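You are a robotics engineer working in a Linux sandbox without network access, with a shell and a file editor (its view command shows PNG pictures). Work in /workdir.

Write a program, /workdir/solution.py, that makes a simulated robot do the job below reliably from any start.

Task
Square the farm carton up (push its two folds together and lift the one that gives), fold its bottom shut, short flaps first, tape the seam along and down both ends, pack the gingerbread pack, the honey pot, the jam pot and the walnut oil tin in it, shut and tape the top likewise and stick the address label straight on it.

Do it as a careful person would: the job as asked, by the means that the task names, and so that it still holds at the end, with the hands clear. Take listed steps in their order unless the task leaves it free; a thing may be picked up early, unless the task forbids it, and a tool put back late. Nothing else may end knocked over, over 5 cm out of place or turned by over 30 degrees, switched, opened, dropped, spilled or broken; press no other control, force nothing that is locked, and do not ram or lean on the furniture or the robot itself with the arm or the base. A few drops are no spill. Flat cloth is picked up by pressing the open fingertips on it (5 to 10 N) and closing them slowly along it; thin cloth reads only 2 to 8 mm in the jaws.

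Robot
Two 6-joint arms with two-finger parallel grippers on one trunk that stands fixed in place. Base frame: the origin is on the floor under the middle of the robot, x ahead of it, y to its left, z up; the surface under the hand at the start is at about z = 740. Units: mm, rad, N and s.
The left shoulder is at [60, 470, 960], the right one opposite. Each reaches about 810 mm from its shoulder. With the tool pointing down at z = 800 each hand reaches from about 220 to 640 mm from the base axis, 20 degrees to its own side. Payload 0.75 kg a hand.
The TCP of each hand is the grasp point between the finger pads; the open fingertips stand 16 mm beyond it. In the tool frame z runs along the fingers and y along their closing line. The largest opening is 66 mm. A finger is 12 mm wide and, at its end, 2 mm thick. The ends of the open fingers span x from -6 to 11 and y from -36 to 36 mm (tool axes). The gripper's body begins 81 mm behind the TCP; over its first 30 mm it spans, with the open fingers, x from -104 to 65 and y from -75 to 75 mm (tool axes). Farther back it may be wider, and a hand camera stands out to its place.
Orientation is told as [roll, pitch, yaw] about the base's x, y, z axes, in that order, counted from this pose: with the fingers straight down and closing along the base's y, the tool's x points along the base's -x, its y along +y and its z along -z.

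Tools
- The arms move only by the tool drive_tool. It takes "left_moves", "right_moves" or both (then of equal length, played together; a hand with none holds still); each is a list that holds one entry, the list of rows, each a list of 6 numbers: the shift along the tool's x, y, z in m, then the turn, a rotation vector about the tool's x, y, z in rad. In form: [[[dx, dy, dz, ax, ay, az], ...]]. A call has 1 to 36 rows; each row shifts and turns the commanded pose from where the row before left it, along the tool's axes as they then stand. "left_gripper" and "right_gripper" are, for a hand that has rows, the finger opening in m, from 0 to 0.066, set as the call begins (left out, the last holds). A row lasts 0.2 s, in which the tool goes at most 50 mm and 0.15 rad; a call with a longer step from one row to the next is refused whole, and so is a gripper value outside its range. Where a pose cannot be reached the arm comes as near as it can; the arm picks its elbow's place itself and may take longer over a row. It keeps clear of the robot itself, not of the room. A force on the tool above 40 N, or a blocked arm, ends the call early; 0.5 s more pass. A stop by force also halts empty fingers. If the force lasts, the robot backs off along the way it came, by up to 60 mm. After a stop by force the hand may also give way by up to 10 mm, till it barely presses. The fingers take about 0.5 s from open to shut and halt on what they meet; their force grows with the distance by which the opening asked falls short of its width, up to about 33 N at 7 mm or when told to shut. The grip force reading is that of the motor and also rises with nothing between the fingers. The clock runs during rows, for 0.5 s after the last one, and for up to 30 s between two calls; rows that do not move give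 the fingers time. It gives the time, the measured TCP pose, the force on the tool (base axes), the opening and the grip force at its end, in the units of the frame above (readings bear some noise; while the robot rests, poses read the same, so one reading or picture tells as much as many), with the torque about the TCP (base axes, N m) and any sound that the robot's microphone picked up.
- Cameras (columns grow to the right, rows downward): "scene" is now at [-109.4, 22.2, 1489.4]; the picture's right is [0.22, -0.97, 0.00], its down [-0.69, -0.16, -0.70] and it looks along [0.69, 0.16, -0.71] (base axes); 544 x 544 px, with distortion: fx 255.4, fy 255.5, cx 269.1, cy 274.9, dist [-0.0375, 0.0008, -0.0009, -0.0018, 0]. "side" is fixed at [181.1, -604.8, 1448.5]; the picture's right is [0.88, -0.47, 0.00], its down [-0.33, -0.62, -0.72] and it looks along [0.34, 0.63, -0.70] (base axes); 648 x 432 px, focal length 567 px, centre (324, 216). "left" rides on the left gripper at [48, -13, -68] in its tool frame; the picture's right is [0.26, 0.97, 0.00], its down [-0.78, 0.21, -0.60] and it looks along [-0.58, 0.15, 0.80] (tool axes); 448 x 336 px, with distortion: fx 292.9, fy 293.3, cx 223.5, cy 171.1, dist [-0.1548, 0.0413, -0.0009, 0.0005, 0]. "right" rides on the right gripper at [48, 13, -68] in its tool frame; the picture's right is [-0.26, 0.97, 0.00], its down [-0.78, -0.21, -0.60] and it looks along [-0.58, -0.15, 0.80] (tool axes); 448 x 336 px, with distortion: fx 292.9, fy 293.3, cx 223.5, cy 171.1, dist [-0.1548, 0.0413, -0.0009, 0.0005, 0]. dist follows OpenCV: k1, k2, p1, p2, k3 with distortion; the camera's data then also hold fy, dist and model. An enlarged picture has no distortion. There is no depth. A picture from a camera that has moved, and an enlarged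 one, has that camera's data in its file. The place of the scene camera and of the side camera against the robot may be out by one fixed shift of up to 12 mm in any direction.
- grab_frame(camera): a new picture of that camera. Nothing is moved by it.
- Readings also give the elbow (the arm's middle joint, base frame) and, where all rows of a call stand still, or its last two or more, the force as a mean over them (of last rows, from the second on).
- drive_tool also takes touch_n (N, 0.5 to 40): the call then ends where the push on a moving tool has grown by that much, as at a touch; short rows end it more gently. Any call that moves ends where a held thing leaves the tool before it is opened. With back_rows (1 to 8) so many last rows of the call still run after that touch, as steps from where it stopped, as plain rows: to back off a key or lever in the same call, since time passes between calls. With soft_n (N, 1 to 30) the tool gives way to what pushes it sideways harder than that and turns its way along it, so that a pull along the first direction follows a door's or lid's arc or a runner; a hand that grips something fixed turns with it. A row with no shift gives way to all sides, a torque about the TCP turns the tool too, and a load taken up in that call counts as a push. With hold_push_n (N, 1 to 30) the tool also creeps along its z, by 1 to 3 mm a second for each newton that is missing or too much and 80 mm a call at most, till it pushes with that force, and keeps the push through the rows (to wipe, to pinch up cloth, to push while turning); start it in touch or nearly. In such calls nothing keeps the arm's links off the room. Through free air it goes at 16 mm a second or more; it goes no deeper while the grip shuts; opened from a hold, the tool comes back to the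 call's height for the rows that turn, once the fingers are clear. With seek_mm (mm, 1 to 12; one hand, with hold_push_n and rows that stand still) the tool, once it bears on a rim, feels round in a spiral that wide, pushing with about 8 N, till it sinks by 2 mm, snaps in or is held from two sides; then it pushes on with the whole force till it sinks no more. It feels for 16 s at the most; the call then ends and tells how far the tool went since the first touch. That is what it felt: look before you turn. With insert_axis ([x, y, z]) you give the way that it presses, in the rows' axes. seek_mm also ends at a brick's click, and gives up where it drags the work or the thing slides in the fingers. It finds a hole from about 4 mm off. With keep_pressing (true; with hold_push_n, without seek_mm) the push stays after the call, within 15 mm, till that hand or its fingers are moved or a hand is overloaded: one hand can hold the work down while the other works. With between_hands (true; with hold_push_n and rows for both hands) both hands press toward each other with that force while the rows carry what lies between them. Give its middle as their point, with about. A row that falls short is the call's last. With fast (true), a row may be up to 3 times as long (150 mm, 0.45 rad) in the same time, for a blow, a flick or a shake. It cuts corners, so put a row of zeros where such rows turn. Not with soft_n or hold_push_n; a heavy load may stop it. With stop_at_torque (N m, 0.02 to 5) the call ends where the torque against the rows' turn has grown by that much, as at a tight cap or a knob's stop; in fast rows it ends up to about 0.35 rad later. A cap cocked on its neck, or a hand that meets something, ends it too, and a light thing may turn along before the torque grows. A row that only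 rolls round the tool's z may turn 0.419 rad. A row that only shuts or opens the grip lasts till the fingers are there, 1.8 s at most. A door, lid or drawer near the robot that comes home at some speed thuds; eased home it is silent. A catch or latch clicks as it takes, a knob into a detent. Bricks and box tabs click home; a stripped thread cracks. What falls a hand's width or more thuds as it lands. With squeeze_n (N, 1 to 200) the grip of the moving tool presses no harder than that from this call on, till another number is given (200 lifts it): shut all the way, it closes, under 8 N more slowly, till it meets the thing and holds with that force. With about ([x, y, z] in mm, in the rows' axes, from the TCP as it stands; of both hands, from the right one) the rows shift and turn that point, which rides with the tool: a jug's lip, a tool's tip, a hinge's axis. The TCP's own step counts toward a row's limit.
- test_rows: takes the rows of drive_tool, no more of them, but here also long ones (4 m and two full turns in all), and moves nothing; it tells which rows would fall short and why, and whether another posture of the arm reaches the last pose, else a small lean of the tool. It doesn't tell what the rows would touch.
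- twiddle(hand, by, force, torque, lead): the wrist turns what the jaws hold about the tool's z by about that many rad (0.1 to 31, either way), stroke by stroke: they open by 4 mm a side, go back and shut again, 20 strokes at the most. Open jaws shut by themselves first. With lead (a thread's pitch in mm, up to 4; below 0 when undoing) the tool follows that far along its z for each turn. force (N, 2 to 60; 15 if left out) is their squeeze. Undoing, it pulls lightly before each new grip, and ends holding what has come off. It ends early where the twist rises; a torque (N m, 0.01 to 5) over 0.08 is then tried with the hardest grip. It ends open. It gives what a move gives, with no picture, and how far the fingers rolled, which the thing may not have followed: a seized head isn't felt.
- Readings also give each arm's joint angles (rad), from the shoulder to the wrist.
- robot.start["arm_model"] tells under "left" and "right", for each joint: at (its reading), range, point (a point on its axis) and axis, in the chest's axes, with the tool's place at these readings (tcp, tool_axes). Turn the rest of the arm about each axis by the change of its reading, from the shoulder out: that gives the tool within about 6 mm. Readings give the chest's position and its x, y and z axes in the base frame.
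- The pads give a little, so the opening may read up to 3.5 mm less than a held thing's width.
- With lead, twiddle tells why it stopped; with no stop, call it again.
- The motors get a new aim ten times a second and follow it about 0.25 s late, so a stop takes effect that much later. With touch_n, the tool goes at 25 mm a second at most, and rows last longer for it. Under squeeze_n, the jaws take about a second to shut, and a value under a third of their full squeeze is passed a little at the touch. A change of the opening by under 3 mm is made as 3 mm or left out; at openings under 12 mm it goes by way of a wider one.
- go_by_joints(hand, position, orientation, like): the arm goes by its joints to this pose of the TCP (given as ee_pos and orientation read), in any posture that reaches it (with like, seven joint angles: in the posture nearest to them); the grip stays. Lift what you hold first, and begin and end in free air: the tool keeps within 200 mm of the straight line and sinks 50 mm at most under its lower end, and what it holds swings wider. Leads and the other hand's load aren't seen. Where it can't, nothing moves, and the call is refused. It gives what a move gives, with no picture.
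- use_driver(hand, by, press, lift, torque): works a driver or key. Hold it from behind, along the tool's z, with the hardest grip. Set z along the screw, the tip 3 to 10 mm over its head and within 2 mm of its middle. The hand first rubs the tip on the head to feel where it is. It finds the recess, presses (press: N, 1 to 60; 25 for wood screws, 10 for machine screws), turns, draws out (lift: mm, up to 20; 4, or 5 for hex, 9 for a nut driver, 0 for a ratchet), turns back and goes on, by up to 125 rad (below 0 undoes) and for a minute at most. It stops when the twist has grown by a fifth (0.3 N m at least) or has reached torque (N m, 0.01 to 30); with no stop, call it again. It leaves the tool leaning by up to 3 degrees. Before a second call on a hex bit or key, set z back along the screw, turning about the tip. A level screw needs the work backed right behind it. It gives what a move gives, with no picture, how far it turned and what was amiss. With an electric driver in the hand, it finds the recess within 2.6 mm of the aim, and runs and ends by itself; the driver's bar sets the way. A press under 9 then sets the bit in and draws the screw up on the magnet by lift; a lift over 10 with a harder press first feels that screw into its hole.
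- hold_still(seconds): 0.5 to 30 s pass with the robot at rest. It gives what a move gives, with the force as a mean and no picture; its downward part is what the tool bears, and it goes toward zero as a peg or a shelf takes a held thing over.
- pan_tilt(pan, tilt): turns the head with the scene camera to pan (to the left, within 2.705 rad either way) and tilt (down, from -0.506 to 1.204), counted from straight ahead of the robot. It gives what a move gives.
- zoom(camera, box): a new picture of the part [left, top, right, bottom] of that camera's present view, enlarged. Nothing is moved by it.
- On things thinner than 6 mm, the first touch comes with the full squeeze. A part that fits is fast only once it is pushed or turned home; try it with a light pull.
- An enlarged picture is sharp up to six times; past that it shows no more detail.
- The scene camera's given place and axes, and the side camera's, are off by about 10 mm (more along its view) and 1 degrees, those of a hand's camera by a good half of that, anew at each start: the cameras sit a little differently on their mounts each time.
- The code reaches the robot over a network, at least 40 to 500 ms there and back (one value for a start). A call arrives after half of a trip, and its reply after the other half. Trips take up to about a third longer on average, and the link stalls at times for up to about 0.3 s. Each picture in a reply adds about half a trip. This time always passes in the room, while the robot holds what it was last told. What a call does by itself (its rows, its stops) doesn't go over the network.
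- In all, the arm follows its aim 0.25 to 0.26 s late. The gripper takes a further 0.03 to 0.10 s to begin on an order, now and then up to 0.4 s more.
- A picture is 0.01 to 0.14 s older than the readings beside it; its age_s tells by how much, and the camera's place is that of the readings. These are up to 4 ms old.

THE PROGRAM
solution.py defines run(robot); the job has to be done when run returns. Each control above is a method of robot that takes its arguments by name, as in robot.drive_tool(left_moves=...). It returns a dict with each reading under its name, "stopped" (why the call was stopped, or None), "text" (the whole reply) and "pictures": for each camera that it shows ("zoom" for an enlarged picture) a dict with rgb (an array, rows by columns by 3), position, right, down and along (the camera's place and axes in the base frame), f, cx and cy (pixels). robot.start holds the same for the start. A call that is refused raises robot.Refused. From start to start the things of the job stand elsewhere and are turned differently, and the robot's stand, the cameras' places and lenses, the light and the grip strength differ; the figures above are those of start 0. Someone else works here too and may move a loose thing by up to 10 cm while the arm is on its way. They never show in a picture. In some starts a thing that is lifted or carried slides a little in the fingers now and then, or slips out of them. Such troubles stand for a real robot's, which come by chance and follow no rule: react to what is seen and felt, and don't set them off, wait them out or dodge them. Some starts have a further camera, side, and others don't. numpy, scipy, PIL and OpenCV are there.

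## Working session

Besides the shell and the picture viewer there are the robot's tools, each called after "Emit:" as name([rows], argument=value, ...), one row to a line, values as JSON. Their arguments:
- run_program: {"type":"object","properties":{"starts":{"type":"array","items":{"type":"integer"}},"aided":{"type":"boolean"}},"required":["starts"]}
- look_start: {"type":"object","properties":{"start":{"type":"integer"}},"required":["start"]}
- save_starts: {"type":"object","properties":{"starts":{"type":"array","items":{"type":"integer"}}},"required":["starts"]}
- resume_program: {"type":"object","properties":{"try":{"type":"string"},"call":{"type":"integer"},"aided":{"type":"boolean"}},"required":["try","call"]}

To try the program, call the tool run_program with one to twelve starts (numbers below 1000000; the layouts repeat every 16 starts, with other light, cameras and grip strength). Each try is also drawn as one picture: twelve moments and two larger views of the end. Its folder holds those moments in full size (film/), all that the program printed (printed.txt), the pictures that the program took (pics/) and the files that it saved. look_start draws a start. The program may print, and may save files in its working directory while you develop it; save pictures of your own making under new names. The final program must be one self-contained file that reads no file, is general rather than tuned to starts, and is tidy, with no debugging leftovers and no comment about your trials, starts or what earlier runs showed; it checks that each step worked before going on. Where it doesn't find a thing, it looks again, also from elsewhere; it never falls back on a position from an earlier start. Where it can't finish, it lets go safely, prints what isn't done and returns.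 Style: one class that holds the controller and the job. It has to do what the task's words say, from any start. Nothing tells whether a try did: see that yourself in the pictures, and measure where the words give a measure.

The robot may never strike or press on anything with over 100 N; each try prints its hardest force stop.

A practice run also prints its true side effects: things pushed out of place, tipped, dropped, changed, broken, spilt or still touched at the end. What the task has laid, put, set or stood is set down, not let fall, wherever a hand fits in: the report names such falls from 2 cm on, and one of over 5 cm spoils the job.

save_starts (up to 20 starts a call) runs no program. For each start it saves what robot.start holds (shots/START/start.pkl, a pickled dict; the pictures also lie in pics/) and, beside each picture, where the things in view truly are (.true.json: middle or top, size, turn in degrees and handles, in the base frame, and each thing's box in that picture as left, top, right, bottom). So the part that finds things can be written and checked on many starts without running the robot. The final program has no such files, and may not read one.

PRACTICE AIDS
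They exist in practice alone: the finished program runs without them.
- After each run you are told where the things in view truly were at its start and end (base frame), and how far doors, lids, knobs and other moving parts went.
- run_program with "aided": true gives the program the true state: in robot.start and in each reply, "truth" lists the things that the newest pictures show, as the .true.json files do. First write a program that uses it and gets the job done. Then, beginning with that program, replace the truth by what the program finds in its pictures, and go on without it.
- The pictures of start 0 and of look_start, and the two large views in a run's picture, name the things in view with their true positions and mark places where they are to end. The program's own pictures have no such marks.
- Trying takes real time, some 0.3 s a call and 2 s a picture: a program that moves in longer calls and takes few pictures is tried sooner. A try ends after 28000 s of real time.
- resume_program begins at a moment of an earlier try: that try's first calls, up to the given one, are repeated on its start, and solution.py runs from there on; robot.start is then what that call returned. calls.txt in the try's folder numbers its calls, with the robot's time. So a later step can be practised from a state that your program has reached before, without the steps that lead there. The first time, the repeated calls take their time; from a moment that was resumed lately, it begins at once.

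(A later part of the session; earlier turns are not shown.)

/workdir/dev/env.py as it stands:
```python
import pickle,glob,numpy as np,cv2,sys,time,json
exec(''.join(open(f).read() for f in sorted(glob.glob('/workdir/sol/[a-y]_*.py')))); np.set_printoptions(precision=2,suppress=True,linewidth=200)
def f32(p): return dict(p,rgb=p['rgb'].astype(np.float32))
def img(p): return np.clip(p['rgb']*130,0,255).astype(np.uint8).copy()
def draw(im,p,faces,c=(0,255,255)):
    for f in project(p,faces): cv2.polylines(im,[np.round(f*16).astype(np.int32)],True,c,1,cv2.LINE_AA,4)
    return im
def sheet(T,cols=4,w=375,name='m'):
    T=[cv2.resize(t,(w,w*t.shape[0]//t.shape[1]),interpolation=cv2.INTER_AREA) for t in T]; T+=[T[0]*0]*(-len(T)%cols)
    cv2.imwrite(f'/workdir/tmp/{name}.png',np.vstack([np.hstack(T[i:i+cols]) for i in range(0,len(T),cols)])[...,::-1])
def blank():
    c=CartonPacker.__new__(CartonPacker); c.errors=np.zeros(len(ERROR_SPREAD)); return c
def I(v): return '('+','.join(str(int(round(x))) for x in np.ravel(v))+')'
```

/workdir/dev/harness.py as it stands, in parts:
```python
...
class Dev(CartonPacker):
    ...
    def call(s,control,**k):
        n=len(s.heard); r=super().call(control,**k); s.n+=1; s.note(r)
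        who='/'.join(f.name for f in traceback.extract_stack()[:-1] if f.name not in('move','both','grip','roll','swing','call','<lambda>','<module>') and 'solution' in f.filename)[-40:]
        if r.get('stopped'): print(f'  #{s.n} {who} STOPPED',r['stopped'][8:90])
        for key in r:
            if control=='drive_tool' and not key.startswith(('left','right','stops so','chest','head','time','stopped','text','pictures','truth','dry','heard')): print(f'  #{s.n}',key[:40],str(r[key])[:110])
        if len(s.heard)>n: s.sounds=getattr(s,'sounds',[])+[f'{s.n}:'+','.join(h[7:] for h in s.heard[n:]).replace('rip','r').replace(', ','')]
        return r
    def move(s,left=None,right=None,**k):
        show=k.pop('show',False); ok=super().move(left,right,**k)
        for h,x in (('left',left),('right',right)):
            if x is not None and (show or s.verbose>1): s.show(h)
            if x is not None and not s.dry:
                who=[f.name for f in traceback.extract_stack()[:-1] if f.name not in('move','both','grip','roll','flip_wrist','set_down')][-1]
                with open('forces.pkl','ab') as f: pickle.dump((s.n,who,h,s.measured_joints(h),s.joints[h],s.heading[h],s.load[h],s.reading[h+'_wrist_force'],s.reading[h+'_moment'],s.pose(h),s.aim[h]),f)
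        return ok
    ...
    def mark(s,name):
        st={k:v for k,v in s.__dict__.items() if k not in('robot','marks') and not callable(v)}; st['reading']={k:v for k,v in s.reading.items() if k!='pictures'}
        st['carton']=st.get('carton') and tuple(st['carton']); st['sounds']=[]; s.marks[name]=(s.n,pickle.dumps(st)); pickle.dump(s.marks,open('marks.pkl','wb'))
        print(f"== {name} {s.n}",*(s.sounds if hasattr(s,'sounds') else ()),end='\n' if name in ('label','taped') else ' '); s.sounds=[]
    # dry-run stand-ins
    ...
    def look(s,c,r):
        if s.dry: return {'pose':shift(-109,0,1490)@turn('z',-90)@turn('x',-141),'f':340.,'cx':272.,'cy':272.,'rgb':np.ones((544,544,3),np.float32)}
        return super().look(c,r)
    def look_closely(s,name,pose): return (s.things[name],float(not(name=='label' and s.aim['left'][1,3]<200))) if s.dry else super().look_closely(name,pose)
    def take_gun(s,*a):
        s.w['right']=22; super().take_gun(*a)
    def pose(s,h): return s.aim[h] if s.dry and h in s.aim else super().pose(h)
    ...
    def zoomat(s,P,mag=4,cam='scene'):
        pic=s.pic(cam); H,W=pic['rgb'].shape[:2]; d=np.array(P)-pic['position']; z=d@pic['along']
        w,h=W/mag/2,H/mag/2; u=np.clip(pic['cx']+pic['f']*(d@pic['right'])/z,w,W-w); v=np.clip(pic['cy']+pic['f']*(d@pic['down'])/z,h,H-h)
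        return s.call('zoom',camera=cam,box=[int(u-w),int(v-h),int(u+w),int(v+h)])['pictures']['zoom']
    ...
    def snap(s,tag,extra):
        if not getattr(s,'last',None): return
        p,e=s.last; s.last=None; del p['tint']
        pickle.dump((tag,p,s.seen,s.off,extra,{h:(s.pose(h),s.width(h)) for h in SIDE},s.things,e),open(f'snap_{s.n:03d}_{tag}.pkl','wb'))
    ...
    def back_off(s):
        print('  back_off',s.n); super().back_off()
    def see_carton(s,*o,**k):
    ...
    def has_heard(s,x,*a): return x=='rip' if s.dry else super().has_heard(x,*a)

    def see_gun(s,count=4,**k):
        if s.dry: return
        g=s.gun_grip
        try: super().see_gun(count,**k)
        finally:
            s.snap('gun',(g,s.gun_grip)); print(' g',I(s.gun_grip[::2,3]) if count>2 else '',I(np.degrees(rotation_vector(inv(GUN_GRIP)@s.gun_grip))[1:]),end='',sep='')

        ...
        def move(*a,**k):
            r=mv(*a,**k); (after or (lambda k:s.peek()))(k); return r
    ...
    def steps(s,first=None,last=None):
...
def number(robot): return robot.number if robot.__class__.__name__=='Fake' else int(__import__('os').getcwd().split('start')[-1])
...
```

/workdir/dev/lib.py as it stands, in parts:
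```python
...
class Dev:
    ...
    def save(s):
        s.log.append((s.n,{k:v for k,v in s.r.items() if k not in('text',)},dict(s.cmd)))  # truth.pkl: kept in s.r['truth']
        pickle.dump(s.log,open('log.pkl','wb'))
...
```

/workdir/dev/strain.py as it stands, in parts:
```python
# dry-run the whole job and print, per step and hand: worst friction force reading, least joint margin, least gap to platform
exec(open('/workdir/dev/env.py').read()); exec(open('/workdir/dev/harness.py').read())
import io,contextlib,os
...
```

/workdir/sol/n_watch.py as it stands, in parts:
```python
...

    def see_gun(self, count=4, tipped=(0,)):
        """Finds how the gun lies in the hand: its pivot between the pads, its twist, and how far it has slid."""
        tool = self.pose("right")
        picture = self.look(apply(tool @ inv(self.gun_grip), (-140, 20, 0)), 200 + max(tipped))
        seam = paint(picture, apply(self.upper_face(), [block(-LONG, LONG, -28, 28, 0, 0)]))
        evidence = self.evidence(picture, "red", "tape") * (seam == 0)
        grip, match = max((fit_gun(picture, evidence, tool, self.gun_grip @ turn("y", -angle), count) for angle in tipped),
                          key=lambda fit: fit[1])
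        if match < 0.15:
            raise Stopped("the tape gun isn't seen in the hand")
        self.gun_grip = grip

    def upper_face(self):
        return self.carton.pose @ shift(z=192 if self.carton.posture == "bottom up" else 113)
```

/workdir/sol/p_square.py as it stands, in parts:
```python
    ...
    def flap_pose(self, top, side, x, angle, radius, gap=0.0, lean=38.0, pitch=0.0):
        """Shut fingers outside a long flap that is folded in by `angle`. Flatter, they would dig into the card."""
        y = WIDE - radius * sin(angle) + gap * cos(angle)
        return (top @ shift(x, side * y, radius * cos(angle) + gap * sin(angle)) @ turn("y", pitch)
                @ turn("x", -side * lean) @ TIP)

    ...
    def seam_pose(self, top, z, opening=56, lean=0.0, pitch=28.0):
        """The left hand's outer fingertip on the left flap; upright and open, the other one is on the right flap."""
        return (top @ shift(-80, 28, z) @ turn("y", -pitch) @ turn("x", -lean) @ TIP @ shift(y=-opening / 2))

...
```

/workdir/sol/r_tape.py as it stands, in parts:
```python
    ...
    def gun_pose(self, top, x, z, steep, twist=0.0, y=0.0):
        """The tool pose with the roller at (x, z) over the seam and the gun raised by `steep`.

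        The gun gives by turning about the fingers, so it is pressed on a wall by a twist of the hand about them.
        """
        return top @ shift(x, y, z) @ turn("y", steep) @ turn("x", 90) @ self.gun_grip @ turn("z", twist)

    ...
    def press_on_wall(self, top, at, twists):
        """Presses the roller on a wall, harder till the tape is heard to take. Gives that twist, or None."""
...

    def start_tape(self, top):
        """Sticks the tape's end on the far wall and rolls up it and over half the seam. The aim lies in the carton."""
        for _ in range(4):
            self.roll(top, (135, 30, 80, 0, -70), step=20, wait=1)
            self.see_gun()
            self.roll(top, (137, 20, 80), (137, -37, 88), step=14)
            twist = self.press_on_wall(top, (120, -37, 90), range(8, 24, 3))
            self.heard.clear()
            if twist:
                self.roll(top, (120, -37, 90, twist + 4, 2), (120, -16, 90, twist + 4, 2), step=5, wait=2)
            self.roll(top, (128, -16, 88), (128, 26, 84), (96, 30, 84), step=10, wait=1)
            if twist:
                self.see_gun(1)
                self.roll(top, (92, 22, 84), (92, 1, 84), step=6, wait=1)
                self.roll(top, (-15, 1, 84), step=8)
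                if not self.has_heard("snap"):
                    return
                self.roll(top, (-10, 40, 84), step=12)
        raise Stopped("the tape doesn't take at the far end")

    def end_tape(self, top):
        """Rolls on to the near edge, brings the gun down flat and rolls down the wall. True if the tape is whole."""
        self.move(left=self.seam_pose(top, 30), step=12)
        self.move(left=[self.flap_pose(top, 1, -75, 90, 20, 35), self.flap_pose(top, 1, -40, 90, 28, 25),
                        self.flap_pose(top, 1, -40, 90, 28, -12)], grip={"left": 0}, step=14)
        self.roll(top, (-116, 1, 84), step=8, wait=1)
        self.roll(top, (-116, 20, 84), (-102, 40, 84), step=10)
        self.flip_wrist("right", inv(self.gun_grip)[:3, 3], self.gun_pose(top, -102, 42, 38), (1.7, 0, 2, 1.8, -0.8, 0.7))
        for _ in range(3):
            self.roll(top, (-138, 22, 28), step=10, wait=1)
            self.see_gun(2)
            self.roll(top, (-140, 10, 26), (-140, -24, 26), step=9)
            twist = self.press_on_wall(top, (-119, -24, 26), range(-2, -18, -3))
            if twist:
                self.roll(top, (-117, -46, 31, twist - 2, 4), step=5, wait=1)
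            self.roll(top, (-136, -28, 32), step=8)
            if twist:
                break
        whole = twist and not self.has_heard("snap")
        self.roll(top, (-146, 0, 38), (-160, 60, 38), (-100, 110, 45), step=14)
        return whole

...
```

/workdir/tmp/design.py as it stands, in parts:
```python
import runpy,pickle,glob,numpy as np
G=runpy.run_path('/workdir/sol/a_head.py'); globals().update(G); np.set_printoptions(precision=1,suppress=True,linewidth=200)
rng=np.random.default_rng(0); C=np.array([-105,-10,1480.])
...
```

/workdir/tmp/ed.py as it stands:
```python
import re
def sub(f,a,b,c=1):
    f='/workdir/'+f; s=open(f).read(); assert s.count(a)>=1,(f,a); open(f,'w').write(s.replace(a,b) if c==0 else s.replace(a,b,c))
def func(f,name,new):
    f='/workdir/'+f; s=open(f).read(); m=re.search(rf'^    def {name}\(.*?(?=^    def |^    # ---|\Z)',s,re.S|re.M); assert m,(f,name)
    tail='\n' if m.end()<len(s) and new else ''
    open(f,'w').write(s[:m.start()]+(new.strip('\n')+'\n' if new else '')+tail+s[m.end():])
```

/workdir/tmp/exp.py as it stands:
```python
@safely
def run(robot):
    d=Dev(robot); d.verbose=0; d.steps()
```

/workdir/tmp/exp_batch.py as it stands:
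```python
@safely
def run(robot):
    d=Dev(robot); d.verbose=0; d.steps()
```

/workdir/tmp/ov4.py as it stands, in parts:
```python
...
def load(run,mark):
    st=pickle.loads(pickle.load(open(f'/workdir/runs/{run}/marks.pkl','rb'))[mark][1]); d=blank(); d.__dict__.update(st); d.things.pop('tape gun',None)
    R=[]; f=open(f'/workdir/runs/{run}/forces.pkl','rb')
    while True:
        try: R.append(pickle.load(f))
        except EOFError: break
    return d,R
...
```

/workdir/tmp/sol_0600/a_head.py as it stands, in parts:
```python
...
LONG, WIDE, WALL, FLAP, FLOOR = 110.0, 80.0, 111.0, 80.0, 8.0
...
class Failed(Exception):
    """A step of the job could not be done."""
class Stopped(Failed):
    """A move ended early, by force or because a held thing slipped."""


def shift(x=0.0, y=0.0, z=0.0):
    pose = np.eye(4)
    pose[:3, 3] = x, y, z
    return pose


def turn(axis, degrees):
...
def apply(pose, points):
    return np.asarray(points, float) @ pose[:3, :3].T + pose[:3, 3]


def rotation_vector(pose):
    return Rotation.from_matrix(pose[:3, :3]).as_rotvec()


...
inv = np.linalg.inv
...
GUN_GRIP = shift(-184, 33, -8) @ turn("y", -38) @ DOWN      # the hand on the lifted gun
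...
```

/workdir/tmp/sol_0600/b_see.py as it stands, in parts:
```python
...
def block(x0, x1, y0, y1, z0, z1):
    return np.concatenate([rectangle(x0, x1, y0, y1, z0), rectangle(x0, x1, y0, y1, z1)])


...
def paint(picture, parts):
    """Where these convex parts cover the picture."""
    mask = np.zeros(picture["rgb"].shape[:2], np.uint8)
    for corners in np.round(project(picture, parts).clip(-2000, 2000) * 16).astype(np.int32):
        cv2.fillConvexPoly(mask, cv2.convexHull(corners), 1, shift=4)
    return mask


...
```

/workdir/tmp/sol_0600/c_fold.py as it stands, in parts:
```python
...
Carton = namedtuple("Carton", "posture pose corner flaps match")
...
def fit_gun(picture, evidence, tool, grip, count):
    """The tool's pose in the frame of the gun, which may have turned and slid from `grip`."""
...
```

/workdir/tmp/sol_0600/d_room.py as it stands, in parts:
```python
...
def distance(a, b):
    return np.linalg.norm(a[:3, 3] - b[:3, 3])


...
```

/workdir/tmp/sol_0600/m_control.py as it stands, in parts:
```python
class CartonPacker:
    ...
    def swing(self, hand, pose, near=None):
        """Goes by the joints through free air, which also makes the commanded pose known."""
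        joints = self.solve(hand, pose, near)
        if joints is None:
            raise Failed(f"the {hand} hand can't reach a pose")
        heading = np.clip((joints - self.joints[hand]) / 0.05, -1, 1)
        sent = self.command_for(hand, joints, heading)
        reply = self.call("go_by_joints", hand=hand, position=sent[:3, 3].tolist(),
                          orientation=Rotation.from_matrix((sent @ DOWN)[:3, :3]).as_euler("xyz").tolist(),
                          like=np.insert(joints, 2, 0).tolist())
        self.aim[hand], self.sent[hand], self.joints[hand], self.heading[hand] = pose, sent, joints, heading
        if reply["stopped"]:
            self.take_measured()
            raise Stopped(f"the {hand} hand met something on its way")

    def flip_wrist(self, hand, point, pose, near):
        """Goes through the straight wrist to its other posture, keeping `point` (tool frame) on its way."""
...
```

```bash
cd /workdir && cat > tmp/near.py <<'E'
# near.py RUN.. : for each taping, the roller (by the newest gun fit) at the end of the top roll and at the near-wall presses
exec(open('/workdir/dev/env.py').read()); import re
for r in sorted(sum([glob.glob(f'/workdir/runs/{a}*') for a in sys.argv[1:]],[])):
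    S=[(int(f.split('snap_')[1][:3]),)+tuple(pickle.load(open(f,'rb'))[i] for i in (0,4)) for f in sorted(glob.glob(r+'/snap_*.pkl'))]
    snd=dict((int(a),b) for a,b in re.findall(r' (\d+):([a-z]+)',open(r+'/printed.txt').read()))
    f=open(r+'/forces.pkl','rb'); print('\n'+r[14:],end=''); state=0
    while True:
        try: n,who,h,qm,q,hd,load,F,M,p,a=pickle.load(f)
        except EOFError: break
        if h!='right' or who not in('start_tape','end_tape','press_on_wall'): continue
        c=[Carton(*e[1]) for k,t,e in S if t=='carton' and k<n][-1]; top=c.pose@shift(z=192 if c.posture=='bottom up' else 113)
        g=[e[1] for k,t,e in S if t=='gun' and k<n][-1]; R=(inv(top)@p@inv(g))[:3,3]; A=(inv(top)@a@inv(g))[:3,3]
        if abs(A[0]+15)<1: print('\n ',c.posture[:3],n,'mid',I(R),'F',I(F[2]),snd.get(n,''),end='')
        if abs(A[0]+116)<1 and abs(A[2]-1)<1: print(' | end',I(R),'F',I(F),snd.get(n,''),end='')
        if who=='press_on_wall' and A[0]<0 and n in snd: print(' | press',n,I(R),snd[n],end='')
E
python3 tmp/near.py 139
```

```text
139_start43
  bot 269 mid (-12,4,16) F (5) rr | end (-112,6,17) F (6,6,7) rrr | press 283 (-101,2,12) r
  upr 447 mid (-10,4,15) F (2) rr
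  upr 457 mid (-8,5,17) F (3) rr | end (-116,4,12) F (4,5,-2) rr | press 470 (-105,2,4) r
139_start44
  bot 268 mid (-12,3,16) F (5) rr | end (-111,3,15) F (6,6,6) rr | press 280 (-108,3,-4) snapr
  bot 328 mid (-11,4,16) F (6) rr | end (-112,5,15) F (4,6,5) rrr | press 340 (-109,2,-2) r
  upr 514 mid (-10,4,14) F (2) rrr | end (-113,5,14) F (6,8,2) rr | press 535 (-117,3,-13) r
139_start45
  bot 252 mid (-10,4,16) F (6) rr | end (-112,4,14) F (7,7,6) rr | press 262 (-120,4,-20) snapr
  bot 311 mid (-10,3,14) F (5) rr | end (-112,4,14) F (6,7,7) rr | press 323 (-110,4,-5) snapr
  bot 373 mid (-12,3,13) F (6) rr
  bot 385 mid (-15,2,8) F (4) rsnapr
  bot 398 mid (-16,2,7) F (3)  | end (-115,0,5) F (6,9,3) snap | press 411 (-105,1,7) r
  bot 461 mid (-9,4,16) F (6) rr | end (-112,4,15) F (6,7,6) rr | press 470 (-123,5,-21) snapr
139_start47
  bot 267 mid (-9,3,14) F (5) rr | end (-112,5,15) F (6,7,8) rr | press 276 (-124,3,-23) r
  upr 441 mid (-10,5,14) F (2) rrr | end (-112,5,14) F (6,10,2) rr | press 461 (-119,4,-19) r
139_start54
  bot 248 mid (-11,4,16) F (6) rrr | end (-115,5,16) F (6,6,7) rr | press 258 (-119,4,-18) r
  upr 423 mid (-10,4,16) F (4) rr | end (-112,5,15) F (7,7,3) rr | press 442 (-127,3,-24) r
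```

```bash
cd /workdir && python3 - <<'E'
exec(open('/workdir/tmp/ed.py').read())
sub('sol/r_tape.py','''        self.roll(top, (-116, 1, 84), step=8, wait=1)
        self.roll(top, (-116, 20, 84), (-102, 40, 84), step=10)
''','''        self.roll(top, (-100, 1, 84), step=8, wait=1)
        level = self.pose("right")[2, 3]
        for x in range(-110, -141, -5):
            self.roll(top, (x, 1, 84), step=5, wait=1)
            if self.pose("right")[2, 3] < level - 2.5:
                break
        self.roll(top, (x, 22, 84), (-102, 40, 84), step=10)
''')
sub('sol/r_tape.py','''"""Rolls on to the near edge, brings the gun down flat and rolls down the wall. True if the tape is whole."""''','''"""Rolls on till the gun sinks over the near edge, and with the gun flatter down the wall. True if the tape is whole."""''')
E
dev/b 13 <<'E'
@safely
def run(robot):
    n=number(robot)
    src,mark={45:('139_start45','folded'),13:('139_start45','folded'),44:('139_start44','folded')}[n]
    d=Dev(robot,src,mark); d.verbose=0
    roll=d.roll
    def r(top,*path,**k):
        ok=roll(top,*path,**k)
        if len(path)==1 and path[0][0]<=-100 and path[0][1]==1 and not d.dry:
            g=d.gun_grip; R=(inv(top)@d.pose('right')@inv(g))[:3,3]; d.see_gun(2); print('\n',path[0][0],R,I((inv(top)@d.pose('right')@inv(d.gun_grip))[:3,3]),I(d.reading['right_wrist_force']),end=''); d.gun_grip=g
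        return ok
    d.roll=r
    lies=d.tape_lies
    def once():
        ok=lies(); print('lies',ok); 
        if d.dry: return ok
        d.zoomat(apply(d.upper_face(),(0,0,0)),4.5); raise Failed('end')
    d.tape_lies=once
    d.steps(mark,{'folded':'taped','packed':'taped2'}[mark])
E
```

```text
dry ok
```

Emit:
resume_program(try="139_start45", call=215, aided=true)

```text
start 45: the program ran to its end; ended at 525 s after 77 calls; force stops 0; side effects: none; picture: runs/140_start45/film.png
truly, at the start (base frame, mm): gingerbread pack middle [252.0, 254.0, 761.0], turned -9.0 degrees; farm carton inside top [255.0, 34.0, 823.0], turned -79.0 degrees; honey pot middle [326.0, -258.0, 769.0], turned -73.0 degrees; jam pot middle [480.0, -259.0, 769.0], turned -63.0 degrees; walnut oil tin middle [340.0, 421.0, 774.0], turned -41.0 degrees; address label middle [520.0, 270.0, 815.0], turned -67.0 degrees; farm carton back wall middle [336.0, -113.0, 751.0], turned to 178.0 degrees (shut 90.0, open 0.0); farm carton back top flap middle [430.0, -94.0, 751.0], turned to 0.0 degrees (shut 90.0, open 0.0); farm carton right top flap middle [432.0, -124.0, 745.0], turned to -0.0 degrees (shut 90.0, open 0.0); farm carton back bottom flap middle [241.0, -132.0, 751.0], turned to 0.0 degrees (shut 90.0, open 0.0); label feeder middle [550.0, 283.0, 777.0], turned -67.0 degrees; farm carton right bottom flap middle [251.0, -161.0, 745.0], turned to -0.0 degrees (shut 90.0, open 0.0); farm carton left wall middle [298.0, 73.0, 748.0], turned to 2.0 degrees (shut 90.0, open 0.0); farm carton front top flap middle [398.0, 63.0, 742.0], turned to 0.0 degrees (shut 90.0, open 0.0); farm carton left top flap middle [389.0, 92.0, 748.0], turned to 0.0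 degrees (shut 90.0, open 0.0); farm carton front bottom flap middle [210.0, 25.0, 742.0], turned to 0.0 degrees (shut 90.0, open 0.0)
truly, at the end (base frame, mm): farm carton middle [327.0, -142.0, 876.0], turned -12.0 degrees; gingerbread pack middle [252.0, 254.0, 761.0], turned -9.0 degrees; farm carton inside top [343.0, -62.0, 926.0], turned -12.0 degrees; honey pot middle [448.0, -551.0, 769.0], turned -72.0 degrees; jam pot middle [345.0, -525.0, 769.0], turned -63.0 degrees; walnut oil tin middle [340.0, 421.0, 774.0], turned -41.0 degrees; address label middle [520.0, 270.0, 815.0], turned -67.0 degrees; red tape gun middle [465.0, -426.0, 769.0], turned 6.0 degrees; farm carton front bottom flap middle [335.0, -103.0, 932.0], turned to 90.1 degrees (shut 90.0, open 0.0); farm carton right bottom flap middle [414.0, -77.0, 928.0], turned to 90.0 degrees (shut 90.0, open 0.0)
truly, parts that move: farm carton back wall turns from 90 (shut) to 0 (open) degrees: 178 at the start, 50.1 to 178 on the way, 90.9 at the end; farm carton back top flap turns from 90 (shut) to 0 (open) degrees: 0 at the start, -4.2 to 14.3 on the way, -0.5 at the end; farm carton right top flap turns from 90 (shut) to 0 (open) degrees: -0 at the start, -0 to -0 on the way, 0 at the end; farm carton back bottom flap turns from 90 (shut) to 0 (open) degrees: 0 at the start, -11.9 to 90.3 on the way, 90.3 at the end; farm carton right bottom flap turns from 90 (shut) to 0 (open) degrees: -0 at the start, -2 to 119 on the way, 90 at the end; farm carton left wall turns from 90 (shut) to 0 (open) degrees: 2 at the start, 2 to 129.9 on the way, 89.1 at the end; farm carton front top flap turns from 90 (shut) to 0 (open) degrees: 0 at the start, -1.7 to 9.6 on the way, 5.4 at the end; farm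 carton left top flap turns from 90 (shut) to 0 (open) degrees: 0 at the start, 0 to 0 on the way, -0 at the end
 g(-179,-14)(3,-2) g(-191,-11)(4,0) g(0,0) g(3,9)
 -100 [-96.62   3.76  15.25] (-71,-6,16) (7,7,6) g(3,8)
 -110 [-107.58    3.25   15.1 ] (-84,-8,16) (4,3,1) g(3,9)
 -115 [-112.21    3.45   15.54] (-87,-8,16) (6,7,5) g(3,9)
 -120 [-116.11    3.71   15.27] (-92,-7,16) (6,6,7) g(4,4)
 -125 [-128.36    2.35   12.28] (-118,-10,13) (2,5,2) g(3,6) g(-179,-17)(5,-6)lies True
FAILED Failed taped 247:r 248:r 251:r 252:rr 255:rr 257:r 271:r 274:snap end ['<lambda>', 'seal', 'once']
#290 l p(330,471,1131) e(0,1,1) r(0,0,0) F(1,0,-6) w0.0
#290 r p(330,-471,1132) e(0,-1,2) r(0,0,0) F(2,0,-3) w49.8
     fb=90 rb=90 ('(327,-142,876)', -12.0, 90)
```

```bash
cd /workdir && python3 - <<'E'
import glob
from PIL import Image
key=lambda f:int(f.split('/')[-1].split('_')[0])
fs=[sorted(glob.glob(f'runs/{r}/pics/*zoom*.png'),key=key)[k] for r,k in (('140_start45',-2),('139_start43',-1),('139_start44',-1),('139_start47',-1),('139_start54',-1))]
im=Image.new('RGB',(1500,1000))
for i,f in enumerate(fs):
    a=Image.open(f); w,h=a.size
    if i: a=a.crop((w*0.15,h*0.15,w*0.85,h*0.85))
    im.paste(a.resize((500,500),Image.LANCZOS),(i%3*500,i//3*500))
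im.save('tmp/m.png')
E
```

```text
(no output)
```

View /workdir/tmp/m.png

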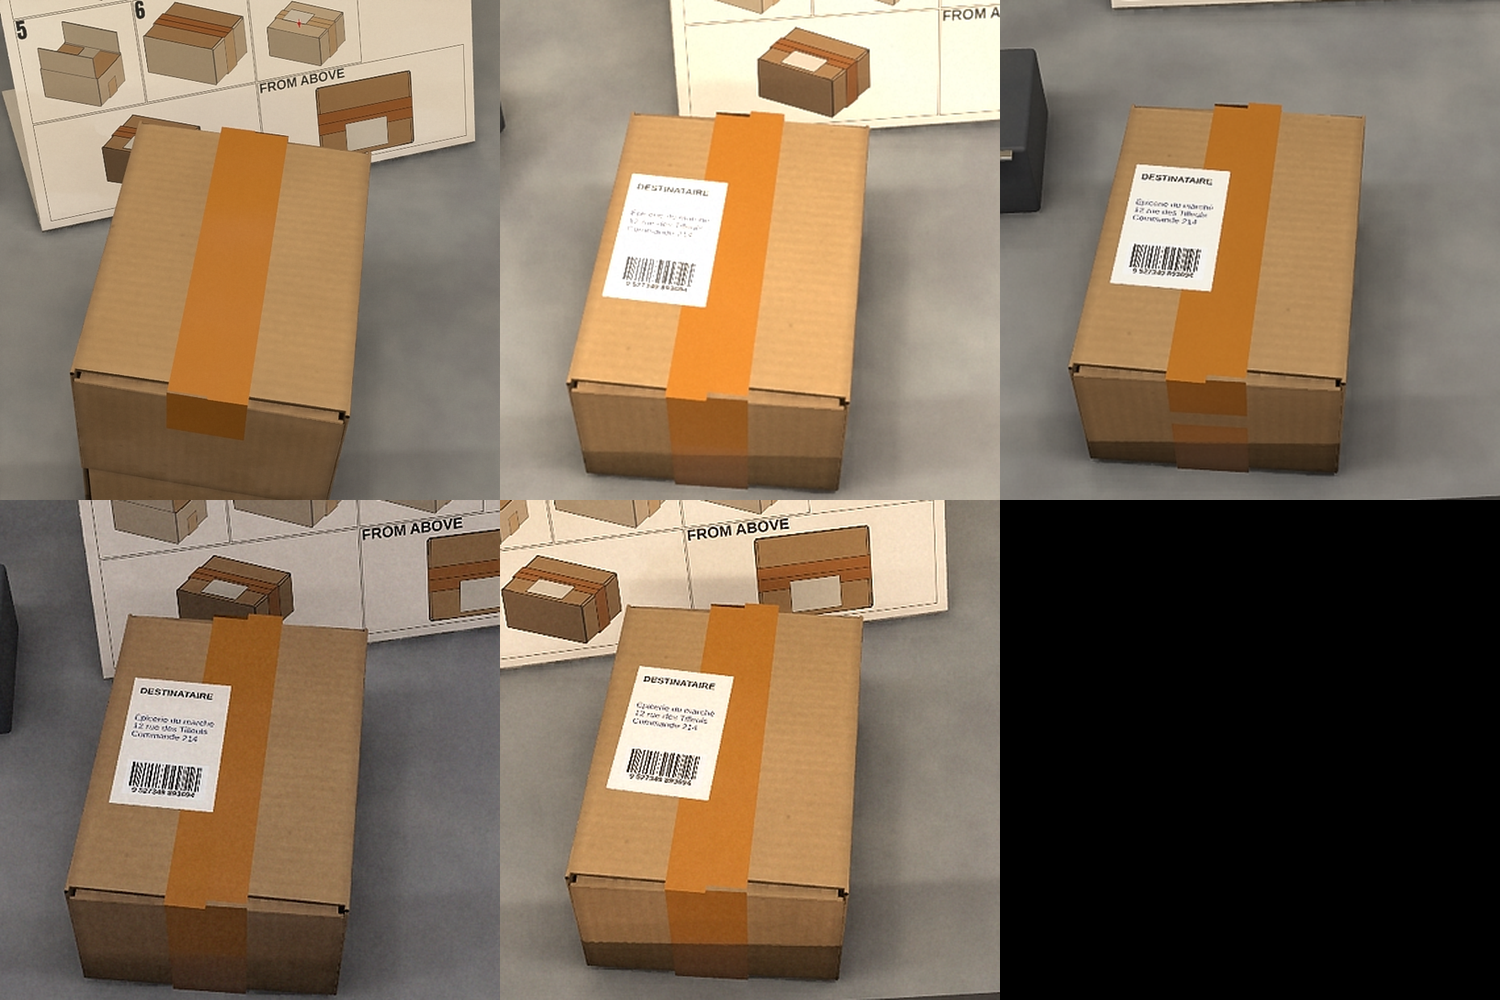

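```bash
cd /workdir && python3 - <<'E'
exec(open('/workdir/tmp/ed.py').read())
func('sol/n_watch.py','see_gun','''
    def see_gun(self, count=4, tipped=(0,)):
        """How the gun lies in the hand, by `count` of: its pivot between the pads, its twist, how far it has slid."""
        tool = self.pose("right")
        picture = self.look(apply(tool @ inv(self.gun_grip), (-140, 20, 0)), 200 + max(tipped))
        seam = paint(picture, apply(self.upper_face(), [block(-LONG, LONG, -28, 28, 0, 0)]))
        evidence = self.evidence(picture, "red", "tape") * (seam == 0)
        grip, match = max((fit_gun(picture, evidence, tool, self.gun_grip @ turn("y", -angle), count) for angle in tipped),
                          key=lambda fit: fit[1])
        if match < 0.15:
            raise Stopped("the tape gun isn't seen in the hand")
        return grip
''')
s=open('sol/r_tape.py').read()
import re
s=re.sub(r'^( +)self\.see_gun\(',r'\1self.gun_grip = self.see_gun(',s,flags=re.M); open('sol/r_tape.py','w').write(s)
func('sol/r_tape.py','start_tape','''
    def start_tape(self, top):
        """Sticks the tape's end on the far wall and rolls up it and over half the seam. The aim lies in the carton."""
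        for _ in range(4):
            self.roll(top, (135, 30, 80, 0, -70), step=20, wait=1)
            self.gun_grip = self.see_gun()
            self.roll(top, (137, 20, 80), (137, -37, 88), step=14)
            twist = self.press_on_wall(top, (120, -37, 90), range(8, 24, 3))
            self.heard.clear()
            for harder in (4, 8):
                if twist and not self.has_heard("rip"):
                    self.roll(top, *[(120, z, 90, twist + harder, 2) for z in (-37, -13)], step=5, wait=2)
            self.roll(top, (128, -13, 88), (128, 26, 84), (96, 30, 84), step=10, wait=1)
            if twist:
                self.gun_grip = self.see_gun(1)
                self.roll(top, (92, 22, 84), (92, 1, 84), step=6, wait=1)
                self.roll(top, (-15, 1, 84, 0, 4), step=8)
                if not self.has_heard("snap"):
                    return
                self.roll(top, (-10, 40, 84), step=12)
        raise Stopped("the tape doesn't take at the far end")

    def roll_over_edge(self, top):
        """Rolls on along the seam, the roller trailing the hand, till the gun sinks over the near edge."""
        self.roll(top, (-100, 1, 84, 0, 4), step=8, wait=1)
        level = self.pose("right")[2, 3]
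        for x in range(-110, -141, -5):
            self.roll(top, (x, 1, 84, 0, 4), step=5, wait=1)
            if self.pose("right")[2, 3] < level - 2:
                break
        self.roll(top, (x, 22, 84), (-102, 40, 84), step=10)

    def roll_down_wall(self, top):
        """Presses the tape on the near wall and rolls down till the roller is seen low enough. True if it took."""
        self.roll(top, (-138, 22, 28), step=10, wait=1)
        self.gun_grip = self.see_gun(2)
        self.roll(top, (-140, 10, 26), (-140, -24, 26), step=9)
        twist = self.press_on_wall(top, (-119, -24, 26), range(-2, -18, -3))
        if twist:
            self.roll(top, (-117, -46, 31, twist - 2, 4), step=5, wait=1)
            roller = inv(top) @ self.pose("right") @ inv(self.see_gun(2))
            self.move(right=shift(z=-np.clip(roller[2, 3] + 47, 0, 14)) @ self.aim["right"], step=4, wait=1)
        self.roll(top, (-136, -28, 32), step=8)
        return twist is not None
''')
func('sol/r_tape.py','end_tape','''
    def end_tape(self, top):
        """Tapes the near half of the seam and the near wall, and tears the tape off. True if it is in one piece."""
        self.move(left=self.seam_pose(top, 30), step=12)
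        self.move(left=[self.flap_pose(top, 1, -75, 90, 20, 35), self.flap_pose(top, 1, -40, 90, 28, 25),
                        self.flap_pose(top, 1, -40, 90, 28, -12)], grip={"left": 0}, step=14)
        self.roll_over_edge(top)
        self.flip_wrist("right", inv(self.gun_grip)[:3, 3], self.gun_pose(top, -102, 42, 38), (1.7, 0, 2, 1.8, -0.8, 0.7))
        whole = any(self.roll_down_wall(top) for _ in range(3)) and not self.has_heard("snap")
        self.roll(top, (-146, 0, 38), (-160, 60, 38), (-100, 110, 45), step=14)
        return whole
''')
sub('dev/harness.py','''        if s.dry: return
        g=s.gun_grip
        try: super().see_gun(count,**k)
        finally:
            s.snap('gun',(g,s.gun_grip)); print(' g',I(s.gun_grip[::2,3]) if count>2 else '',I(np.degrees(rotation_vector(inv(GUN_GRIP)@s.gun_grip))[1:]),end='',sep='')''',
'''        g=h=s.gun_grip
        if s.dry: return g
        try: h=super().see_gun(count,**k); return h
        finally:
            s.snap('gun',(g,h)); who=traceback.extract_stack()[-2]
            if 'roller =' in who.line: print(' R',I((inv(s.upper_face())@s.pose('right')@inv(h))[:3,3]),end='',sep='')
            elif s.verbose or distance(g,h)>16 or np.degrees(np.linalg.norm(rotation_vector(inv(GUN_GRIP)@h)))>14: print(' g',s.n,I(h[::2,3]),I(np.degrees(rotation_vector(inv(GUN_GRIP)@h))[1:]),end='',sep='')''')
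sub('dev/harness.py',"s.sounds=getattr(s,'sounds',[])+[f'{s.n}:'+','.join(h[7:] for h in s.heard[n:]).replace('rip','r').replace(', ','')]","s.sounds=getattr(s,'sounds',[])+[(f'{s.n}:'+','.join(h[7:] for h in s.heard[n:]).replace('rip','r').replace(', ',''))]")
E
grep -n "see_gun" sol/*.py; cat sol/s_pack.py; sed -n '/# ---.* the bottom/,$p' sol/p_square.py
```

```text
sol/n_watch.py:75:    def see_gun(self, count=4, tipped=(0,)):
sol/r_tape.py:22:        self.gun_grip = self.see_gun()
sol/r_tape.py:76:            self.gun_grip = self.see_gun()
sol/r_tape.py:85:                self.gun_grip = self.see_gun(1)
sol/r_tape.py:106:        self.gun_grip = self.see_gun(2)
sol/r_tape.py:111:            roller = inv(top) @ self.pose("right") @ inv(self.see_gun(2))
sol/r_tape.py:131:            self.gun_grip = self.see_gun(tipped=(0, 25, 50))

    # ---------------------------------------------------------------- turning over and packing

    def tip_over(self):
        """Takes the carton between the fingertips of both hands and lays it on its far end.

        It hangs a little short of the quarter turn, so that the flaps land first and it is laid down over them.
        """
        def tips(middle, side, roll, gap=0.0):
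            return middle @ turn("y", roll - 20) @ shift(y=side * (WIDE + 4 + gap)) @ turn("x", -side * 52) @ TIP

        first, last = self.carton.pose @ shift(-28, 0, 135), TURN_SPOT @ shift(0, 0, 144)
        for hand, side in SIDE.items():
            self.swing(hand, shift(z=130) @ tips(first, side, 15, 70), (0.7, 0.3, 2.1, 1.45, 0.6, -0.5))
        self.both(lambda s: tips(first, s, 0, 25), grip={"left": 0, "right": 0}, step=22)
        self.both(lambda s: tips(first, s, 0), step=6)
        way = [(shift(-back, 0, lift) @ blend(first, last, min(1, roll / 60)), roll) for back, lift, roll in
               ((0, 0, 0), (0, 0, 0), (0, 30, 3), (10, 65, 20), (25, 78, 40), (45, 75, 60), (55, 55, 75),
                (45, 32, 75), (22, 17, 75), (0, 0, 75))]
        self.both(lambda s: [tips(middle, s, roll) for middle, roll in way], step=14, wait=1,
                  between_hands=True, hold_push_n=10)
        self.both(lambda s: tips(last, s, 75, 35), step=8)
        self.both(lambda s: shift(z=110) @ tips(last, s, 30, 80))

    def turn_upright(self):
        """Takes the carton, lying on its end, by the long top flaps and stands it on its taped bottom."""
        middle = self.carton.pose @ shift(-113, 0, 114)
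        self.stand_up(middle, middle, WIDE + 2, (169, 116), BOX_SPOT, WALL + FLAP)

    def splay_long_flaps(self):
        """Bends both long flaps outward till they lie level. They spring back half way and leave room for a hand."""
        def inner_tip(side, angle, radius, gap=0.0):
            y, z = WIDE + radius * sin(angle) - gap * cos(angle), WALL + 3 + radius * cos(angle) + gap * sin(angle)
            return self.carton.pose @ shift(0, side * (y + 34), z) @ TIP

        for hand, side in SIDE.items():
            self.swing(hand, inner_tip(side, 0, 125, 14), USUAL_POSTURE)
        self.both(lambda s: inner_tip(s, 0, 58, 14), grip={"left": 66, "right": 66}, step=18)
        self.both(lambda s: [inner_tip(s, angle, 58) for angle in range(0, 101, 10)], step=9, wait=1)
        self.both(lambda s: [inner_tip(s, *at) for at in ((70, 60), (45, 62, 8), (20, 130))], step=16)

    def way_in(self, name, box):
        """The hand's poses beside the carton, over it, and where it sets the thing down inside."""
        hand, _, _, pitch, spot = GOODS[name]
        grasp = box @ shift(z=FLOOR) @ spot @ self.holds(name, [pitch])[0]
        side, (x, y, z) = SIDE[hand], grasp[:3, 3]
        return [shift(x, y + side * out, CARRY) @ turn("x", -side * 14) @ shift(-x, -y, -z) @ grasp
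                for out in (230, 15)] + [grasp]

    def packing_holds(self, name, pose, box, room=5):
        """The holds by which a thing can be brought from `pose` into the carton, the best first."""
        way = self.way_in(name, box)
        holds = [(self.grasp_room(name, pose @ hold), hold) for hold in self.holds(name, [GOODS[name][3]])]
        holds.sort(key=lambda pair: 10 * np.linalg.norm(rotation_vector(inv(pose @ pair[1]) @ way[0])) - min(20, pair[0]))
        return [hold for free, hold in holds
                if free > room and self.can_follow(GOODS[name][0], [pose @ hold, at_height(pose @ hold, CARRY)] + way)]

    def pack(self, name):
        """Brings a thing in over the long flap on its side, sets it down and leaves the same way."""
        def choose(pose):
            holds = self.packing_holds(name, pose, box) or self.packing_holds(name, pose, box, -5)
            if not holds:
                raise Stopped(f"the {name} is awkward to reach")
            return holds[0]

        hand = GOODS[name][0]
        for _ in range(4):
            box = self.carton.pose
            beside, above, grasp = self.way_in(name, box)
            try:
                self.pick(name, choose)
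                self.move(**{hand: [at_height(self.aim[hand], CARRY), beside, above]})
                self.move(**{hand: shift(z=105) @ grasp}, step=16)
                self.set_down(hand, grasp)
                del self.things[name]
                clear = grasp @ shift(z=-26)
                self.move(**{hand: [clear, shift(z=70) @ clear, above, beside]}, step=20)
            except Stopped:
                self.back_off()
            self.park(*SIDE)
            self.see_carton(flaps=SPLAYED)
            if name not in self.things:
                return
            if not self.packing_holds(name, self.find(name), box):
                self.move_aside(name, apply(box, lattice(-130, 130, -160, 160, 30, 30)))
        raise Failed(f"the {name} can't be packed")

    # ---------------------------------------------------------------- the top

    def shut_top(self, top):
        """Folds the short flaps in, traps both with the right hand's open fingers, and shuts the long ones."""
        rim = top @ turn("z", 90) @ shift(z=-4)

        def left(y, z):
            return self.short_flap_tip(rim, 1, 25, 0, y, z, 40) @ turn("z", 180)

        def right(y, z, opening=44):
            """The far fingertip is at (y, z)."""
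            return rim @ shift(-40, opening / 2 + 2 - y, z) @ turn("y", -max(0, z) / 6) @ turn("z", 180) @ TIP

        def long_flap(side, *path):
            return [self.flap_pose(top, side, -55 - 20 * side, *at, pitch=12 - 8 * side) for at in path]

        self.swing("left", left(150, 125))
        self.swing("right", right(134, 125))
        self.move(left(140, 68), right(134, 68), grip={"left": 0, "right": 44}, step=12)
        self.move([left(*at) for at in ((114, 68), (90, 66), (70, 52), (62, 30), (62, 2), (66, -15))],
                  [right(*at) for at in ((114, 68), (90, 64), (70, 52), (58, 30), (54, 0), (50, -27))], step=9)
        self.move(right=right(30, -29), step=8)
        self.move(right=right(35, -29, 66), grip={"right": 66}, wait=2)
        self.move(left=[left(75, 10), left(140, 110)], step=15)
        self.move(left=long_flap(1, (-45, 150, 10)))
        self.move(left=long_flap(1, (-70, 90, 0), (-72, 62, 0)), step=14)
        self.move(left=long_flap(1, *((angle, 58, 4) for angle in (-50, -30, -10, 10, 30, 45))), step=9)
        self.move(right=right(2, -24, 0), grip={"right": 0}, wait=1)
        self.move(right=shift(y=-15, z=130) @ self.aim["right"], step=16)
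        self.move(left=long_flap(1, (55, 56, 4), (70, 54, 2), (90, 52, 0), (90, 52, -14)), step=9)
        self.swing("right", long_flap(-1, (-45, 150, 10))[0])
        self.move(right=long_flap(-1, (-70, 90, 0), (-72, 62, 0)), step=14)
        self.move(right=long_flap(-1, *((angle, 58, 6) for angle in (-50, -30, -10, 10, 30)),
                                  (55, 55, 4), (70, 50, 2), (90, 44, -7)), step=9)
        self.hold_seam(top)
    # ---------------------------------------------------------------- the bottom

    def short_flap_tip(self, rim, side, x, pitch, y, z, lean):
        """Shut fingers at a short flap; `rim` lies in the middle of the opening, the seam along its y."""
        return rim @ shift(x, side * y, z) @ turn("y", pitch) @ turn("x", -side * lean) @ TIP

    def come_to_rim(self):
        """Brings both hands over the standing tube, and gives the middle of its opening."""
        for hand, side in SIDE.items():
            self.swing(hand, place(300, side * 200, 1100) @ DOWN, USUAL_POSTURE)
        return self.carton.pose @ turn("z", 90) @ shift(z=188)

    def crease_short_flap(self, hand):
        """Folds one short flap in while the other hand holds the near long flap.

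        The open tube shears at a light push, so the push acts close to the held wall. The long
        flap is held leaning outward, or the short one would catch on its edge.
        """
        side, holder, rim = SIDE[hand], OTHER[hand], self.come_to_rim()

        def hold(z):
            return rim @ shift(-WIDE - 2, -side * 62) @ turn("y", -9) @ shift(z=z) @ turn("z", -side * 90) @ DOWN

        def tips(*path):
            return [self.short_flap_tip(rim, side, -61 + max(0, -at[1]), 17, *at) for at in path]

        self.move(**{holder: hold(135), hand: tips((150, 125, 40))}, grip={holder: 50, hand: 0})
        self.move(**{holder: hold(58), hand: tips((140, 68, 40))}, step=15)
        self.grip(**{holder: 0})
        self.move(**{hand: tips((114, 68, 40), (90, 66, 38), (70, 55, 35), (56, 40, 32), (47, 23, 28), (44, 2, 26),
                                (46, -14, 24), (50, -26, 22))}, step=9, wait=1)
        self.move(**{hand: tips((46, 10, 26), (60, 58, 30), (130, 125, 30))}, step=14)
        self.grip(**{holder: 50})
        self.move(**{holder: hold(135)}, step=20)

    def lock_short_flaps(self):
        """Folds both short flaps past level, and the far long flap over them.

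        A long flap jams on short flaps that have sprung back, so the right hand keeps both down
        with its open fingers meanwhile. Afterwards the long flap keeps them down by itself.
        """
        rim, far = self.come_to_rim(), self.carton.flaps[0]

        def left(y, z):
            return self.short_flap_tip(rim, 1, 10, -8, y, z, 40)

        def right(y, z, lean, opening=44, x=10):
            """The outer fingertip is at (y, z)."""
            return self.short_flap_tip(rim, -1, x, -8, y, z, lean) @ shift(y=opening / 2 + 2)

        def corner(angle, back=0.0):
            return (rim @ shift(WIDE + 1, 0, 3) @ turn("y", -angle) @ shift(0, LONG - 6, 60)
                    @ turn("x", -72) @ turn("z", 90) @ DOWN @ shift(z=-back))

        self.move(left(130, 125), right(120, 125, 30), grip={"left": 0, "right": 44})
        self.move([left(90, 62), left(70, 28), left(64, 0), left(66, -17)],
                  [right(85, 62, 24), right(62, 30, 18), right(54, 0, 12), right(52, -32, 0)], step=9)
        self.move(right=right(30, -32, 0, x=-4), step=8)
        self.move(right=right(35, -32, 0, 66, -4), grip={"right": 66}, wait=2)
        self.move(left=[left(75, 10), left(170, 110)], step=15)
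        self.move(left=corner(far, 70), grip={"left": 56})
        self.move(left=corner(far), step=14)
        self.grip(left=0)
        self.move(left=[corner(angle) for angle in np.linspace(far, 48, 12)], step=9)
        self.move(right=right(2, -28, 0, 0, -10), grip={"right": 0}, wait=1)
        self.move(right=[right(2, 20, 8, 0, -12), right(15, 95, 25, 0, -8), right(160, 130, 25, 0)], step=14)
        self.move(left=[corner(angle) for angle in range(54, 83, 7)], step=9, wait=2)
        self.move(left=[corner(angle) for angle in range(73, 44, -7)], step=12)
        self.grip(left=30)
        self.move(left=corner(45, 70), step=14)

    def turn_by_flap(self):
        """Carries the standing carton by its near long flap, so that the seam runs away from the robot."""
        def hold(pose, z):
            return pose @ shift(20, -WIDE - 2, z) @ turn("y", 16) @ DOWN

        for _ in range(3):
            way = [blend(self.carton.pose, TAPE_SPOT, k / 10) for k in range(11)]
            with suppress(Stopped):
                self.swing("right", hold(way[0], 320), USUAL_POSTURE)
                self.move(right=hold(way[0], 243), grip={"right": 50}, step=15)
                self.grip(right=0)
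                self.move(right=[hold(pose, 258) for pose in way] + [hold(TAPE_SPOT, 243)], step=14)
                return self.see_carton(pose=TAPE_SPOT)
            self.back_off()
            self.see_carton(*(self.carton._replace(pose=pose) for pose in way[3::3]))
        raise Failed("the carton can't be turned")

    def flap_pose(self, top, side, x, angle, radius, gap=0.0, lean=38.0, pitch=0.0):
        """Shut fingers outside a long flap that is folded in by `angle`. Flatter, they would dig into the card."""
        y = WIDE - radius * sin(angle) + gap * cos(angle)
        return (top @ shift(x, side * y, radius * cos(angle) + gap * sin(angle)) @ turn("y", pitch)
                @ turn("x", -side * lean) @ TIP)

    def shut_long_flaps(self, top):
        """Shuts the left flap while the right hand still has the right one, then that one too."""
        def tips(side, *path):
            return [self.flap_pose(top, side, -60 - 20 * side, *at, pitch=5 - 15 * side) for at in path]

        self.move(left=[at_height(tips(1, (30, 110, 60))[0], 1090), *tips(1, (30, 110, 60))], grip={"left": 0})
        self.move(left=tips(1, (35, 58, 20)), step=20)
        self.move(left=tips(1, (50, 56, 4), (70, 54, 2), (90, 52, 0), (90, 52, -14)), step=9)
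        self.grip(right=50)
        self.move(right=shift(z=75) @ self.aim["right"], step=20)
        self.move(right=tips(-1, (0, 115, 45)), grip={"right": 0})
        self.move(right=tips(-1, (0, 58, 30)), step=20)
        self.move(right=tips(-1, (0, 58, 8), (20, 58, 8), (40, 58, 6), (55, 55, 4), (70, 50, 2), (90, 44, -7)), step=9)
        self.hold_seam(top)

    def shut_long_flaps_again(self, top):
        """Shuts both long flaps at once, from where they have sprung back to."""
        def tips(side, *path):
            return [self.flap_pose(top, side, -60 - 20 * side, *at, pitch=12 - 8 * side) for at in path]

        for hand, side in SIDE.items():
            self.swing(hand, tips(side, (0, 130, 60))[0], USUAL_POSTURE)
        self.both(lambda s: tips(s, (0, 58, 25)), grip={"left": 0, "right": 0}, step=20)
        self.both(lambda s: tips(s, (20, 58, 8), (40, 58, 6), (55, 55, 4), (70, 50, 2), (90, 48 + 4 * s, -9)), step=9)
        self.hold_seam(top)

    def seam_pose(self, top, z, opening=56, lean=0.0, pitch=28.0):
        """The left hand's outer fingertip on the left flap; upright and open, the other one is on the right flap."""
        return (top @ shift(-80, 28, z) @ turn("y", -pitch) @ turn("x", -lean) @ TIP @ shift(y=-opening / 2))

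    def hold_seam(self, top):
        """The left hand rights itself and opens, so that it keeps both long flaps down; the right hand leaves."""
        self.move(left=self.seam_pose(top, -4, 0, 22, 20), step=9)
        for opening in (19, 38, 56):
            self.move(left=self.seam_pose(top, -4, opening, 22, 20), grip={"left": opening})
        self.move(left=[self.seam_pose(top, -4), self.seam_pose(top, -8)], step=9)
        self.move(right=[shift(z=30) @ self.aim["right"], shift(y=-100, z=100) @ self.aim["right"]])

    def fold_bottom(self):
        """Stands the tube bottom up, with its short flaps folded in and kept down by one long flap."""
        self.change_carton(self.stand_bottom_up, posture="bottom up", pose=FOLD_SPOT, corner=88)
        self.change_carton(lambda: self.crease_short_flap("right"), flaps=(0, 0, 60, 0))
        self.change_carton(lambda: self.crease_short_flap("left"), flaps=(0, 0, 57, 57))
        self.change_carton(self.lock_short_flaps, flaps=(39, 0, 85, 85), corner=89)
        self.turn_by_flap()
```

```bash
cd /workdir && python3 - <<'E'
exec(open('/workdir/tmp/ed.py').read())
sub('sol/m_control.py','''raise Failed(f"the {hand} hand can't reach''','''raise Stopped(f"the {hand} hand can't reach''',0)
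sub('sol/a_head.py','"""A move ended early, by force or because a held thing slipped."""','"""A move was out of reach or ended early, by force or because a held thing slipped."""')
sub('dev/harness.py',"""print(f"== {name} {s.n}",*(s.sounds if hasattr(s,'sounds') else ()),end""","""print(f"== {name} {s.n}",*(x for x in getattr(s,'sounds',()) if x.split(':')[1].strip('r')),end""")
sub('dev/harness.py',"""        print('  back_off',s.n); super().back_off()""","""        e=sys.exc_info()[1]; print('  back_off',s.n,str(e)[:60] if e and 'row' not in str(e) else ''); super().back_off()""")
E
cp tmp/exp_batch.py tmp/exp.py; for k in 0 1 2 3 4 5 7 13; do dev/b $k -r; done
```

```text
dry ok
dry ok
dry ok
dry ok
dry ok
dry ok
dry ok
dry ok
```

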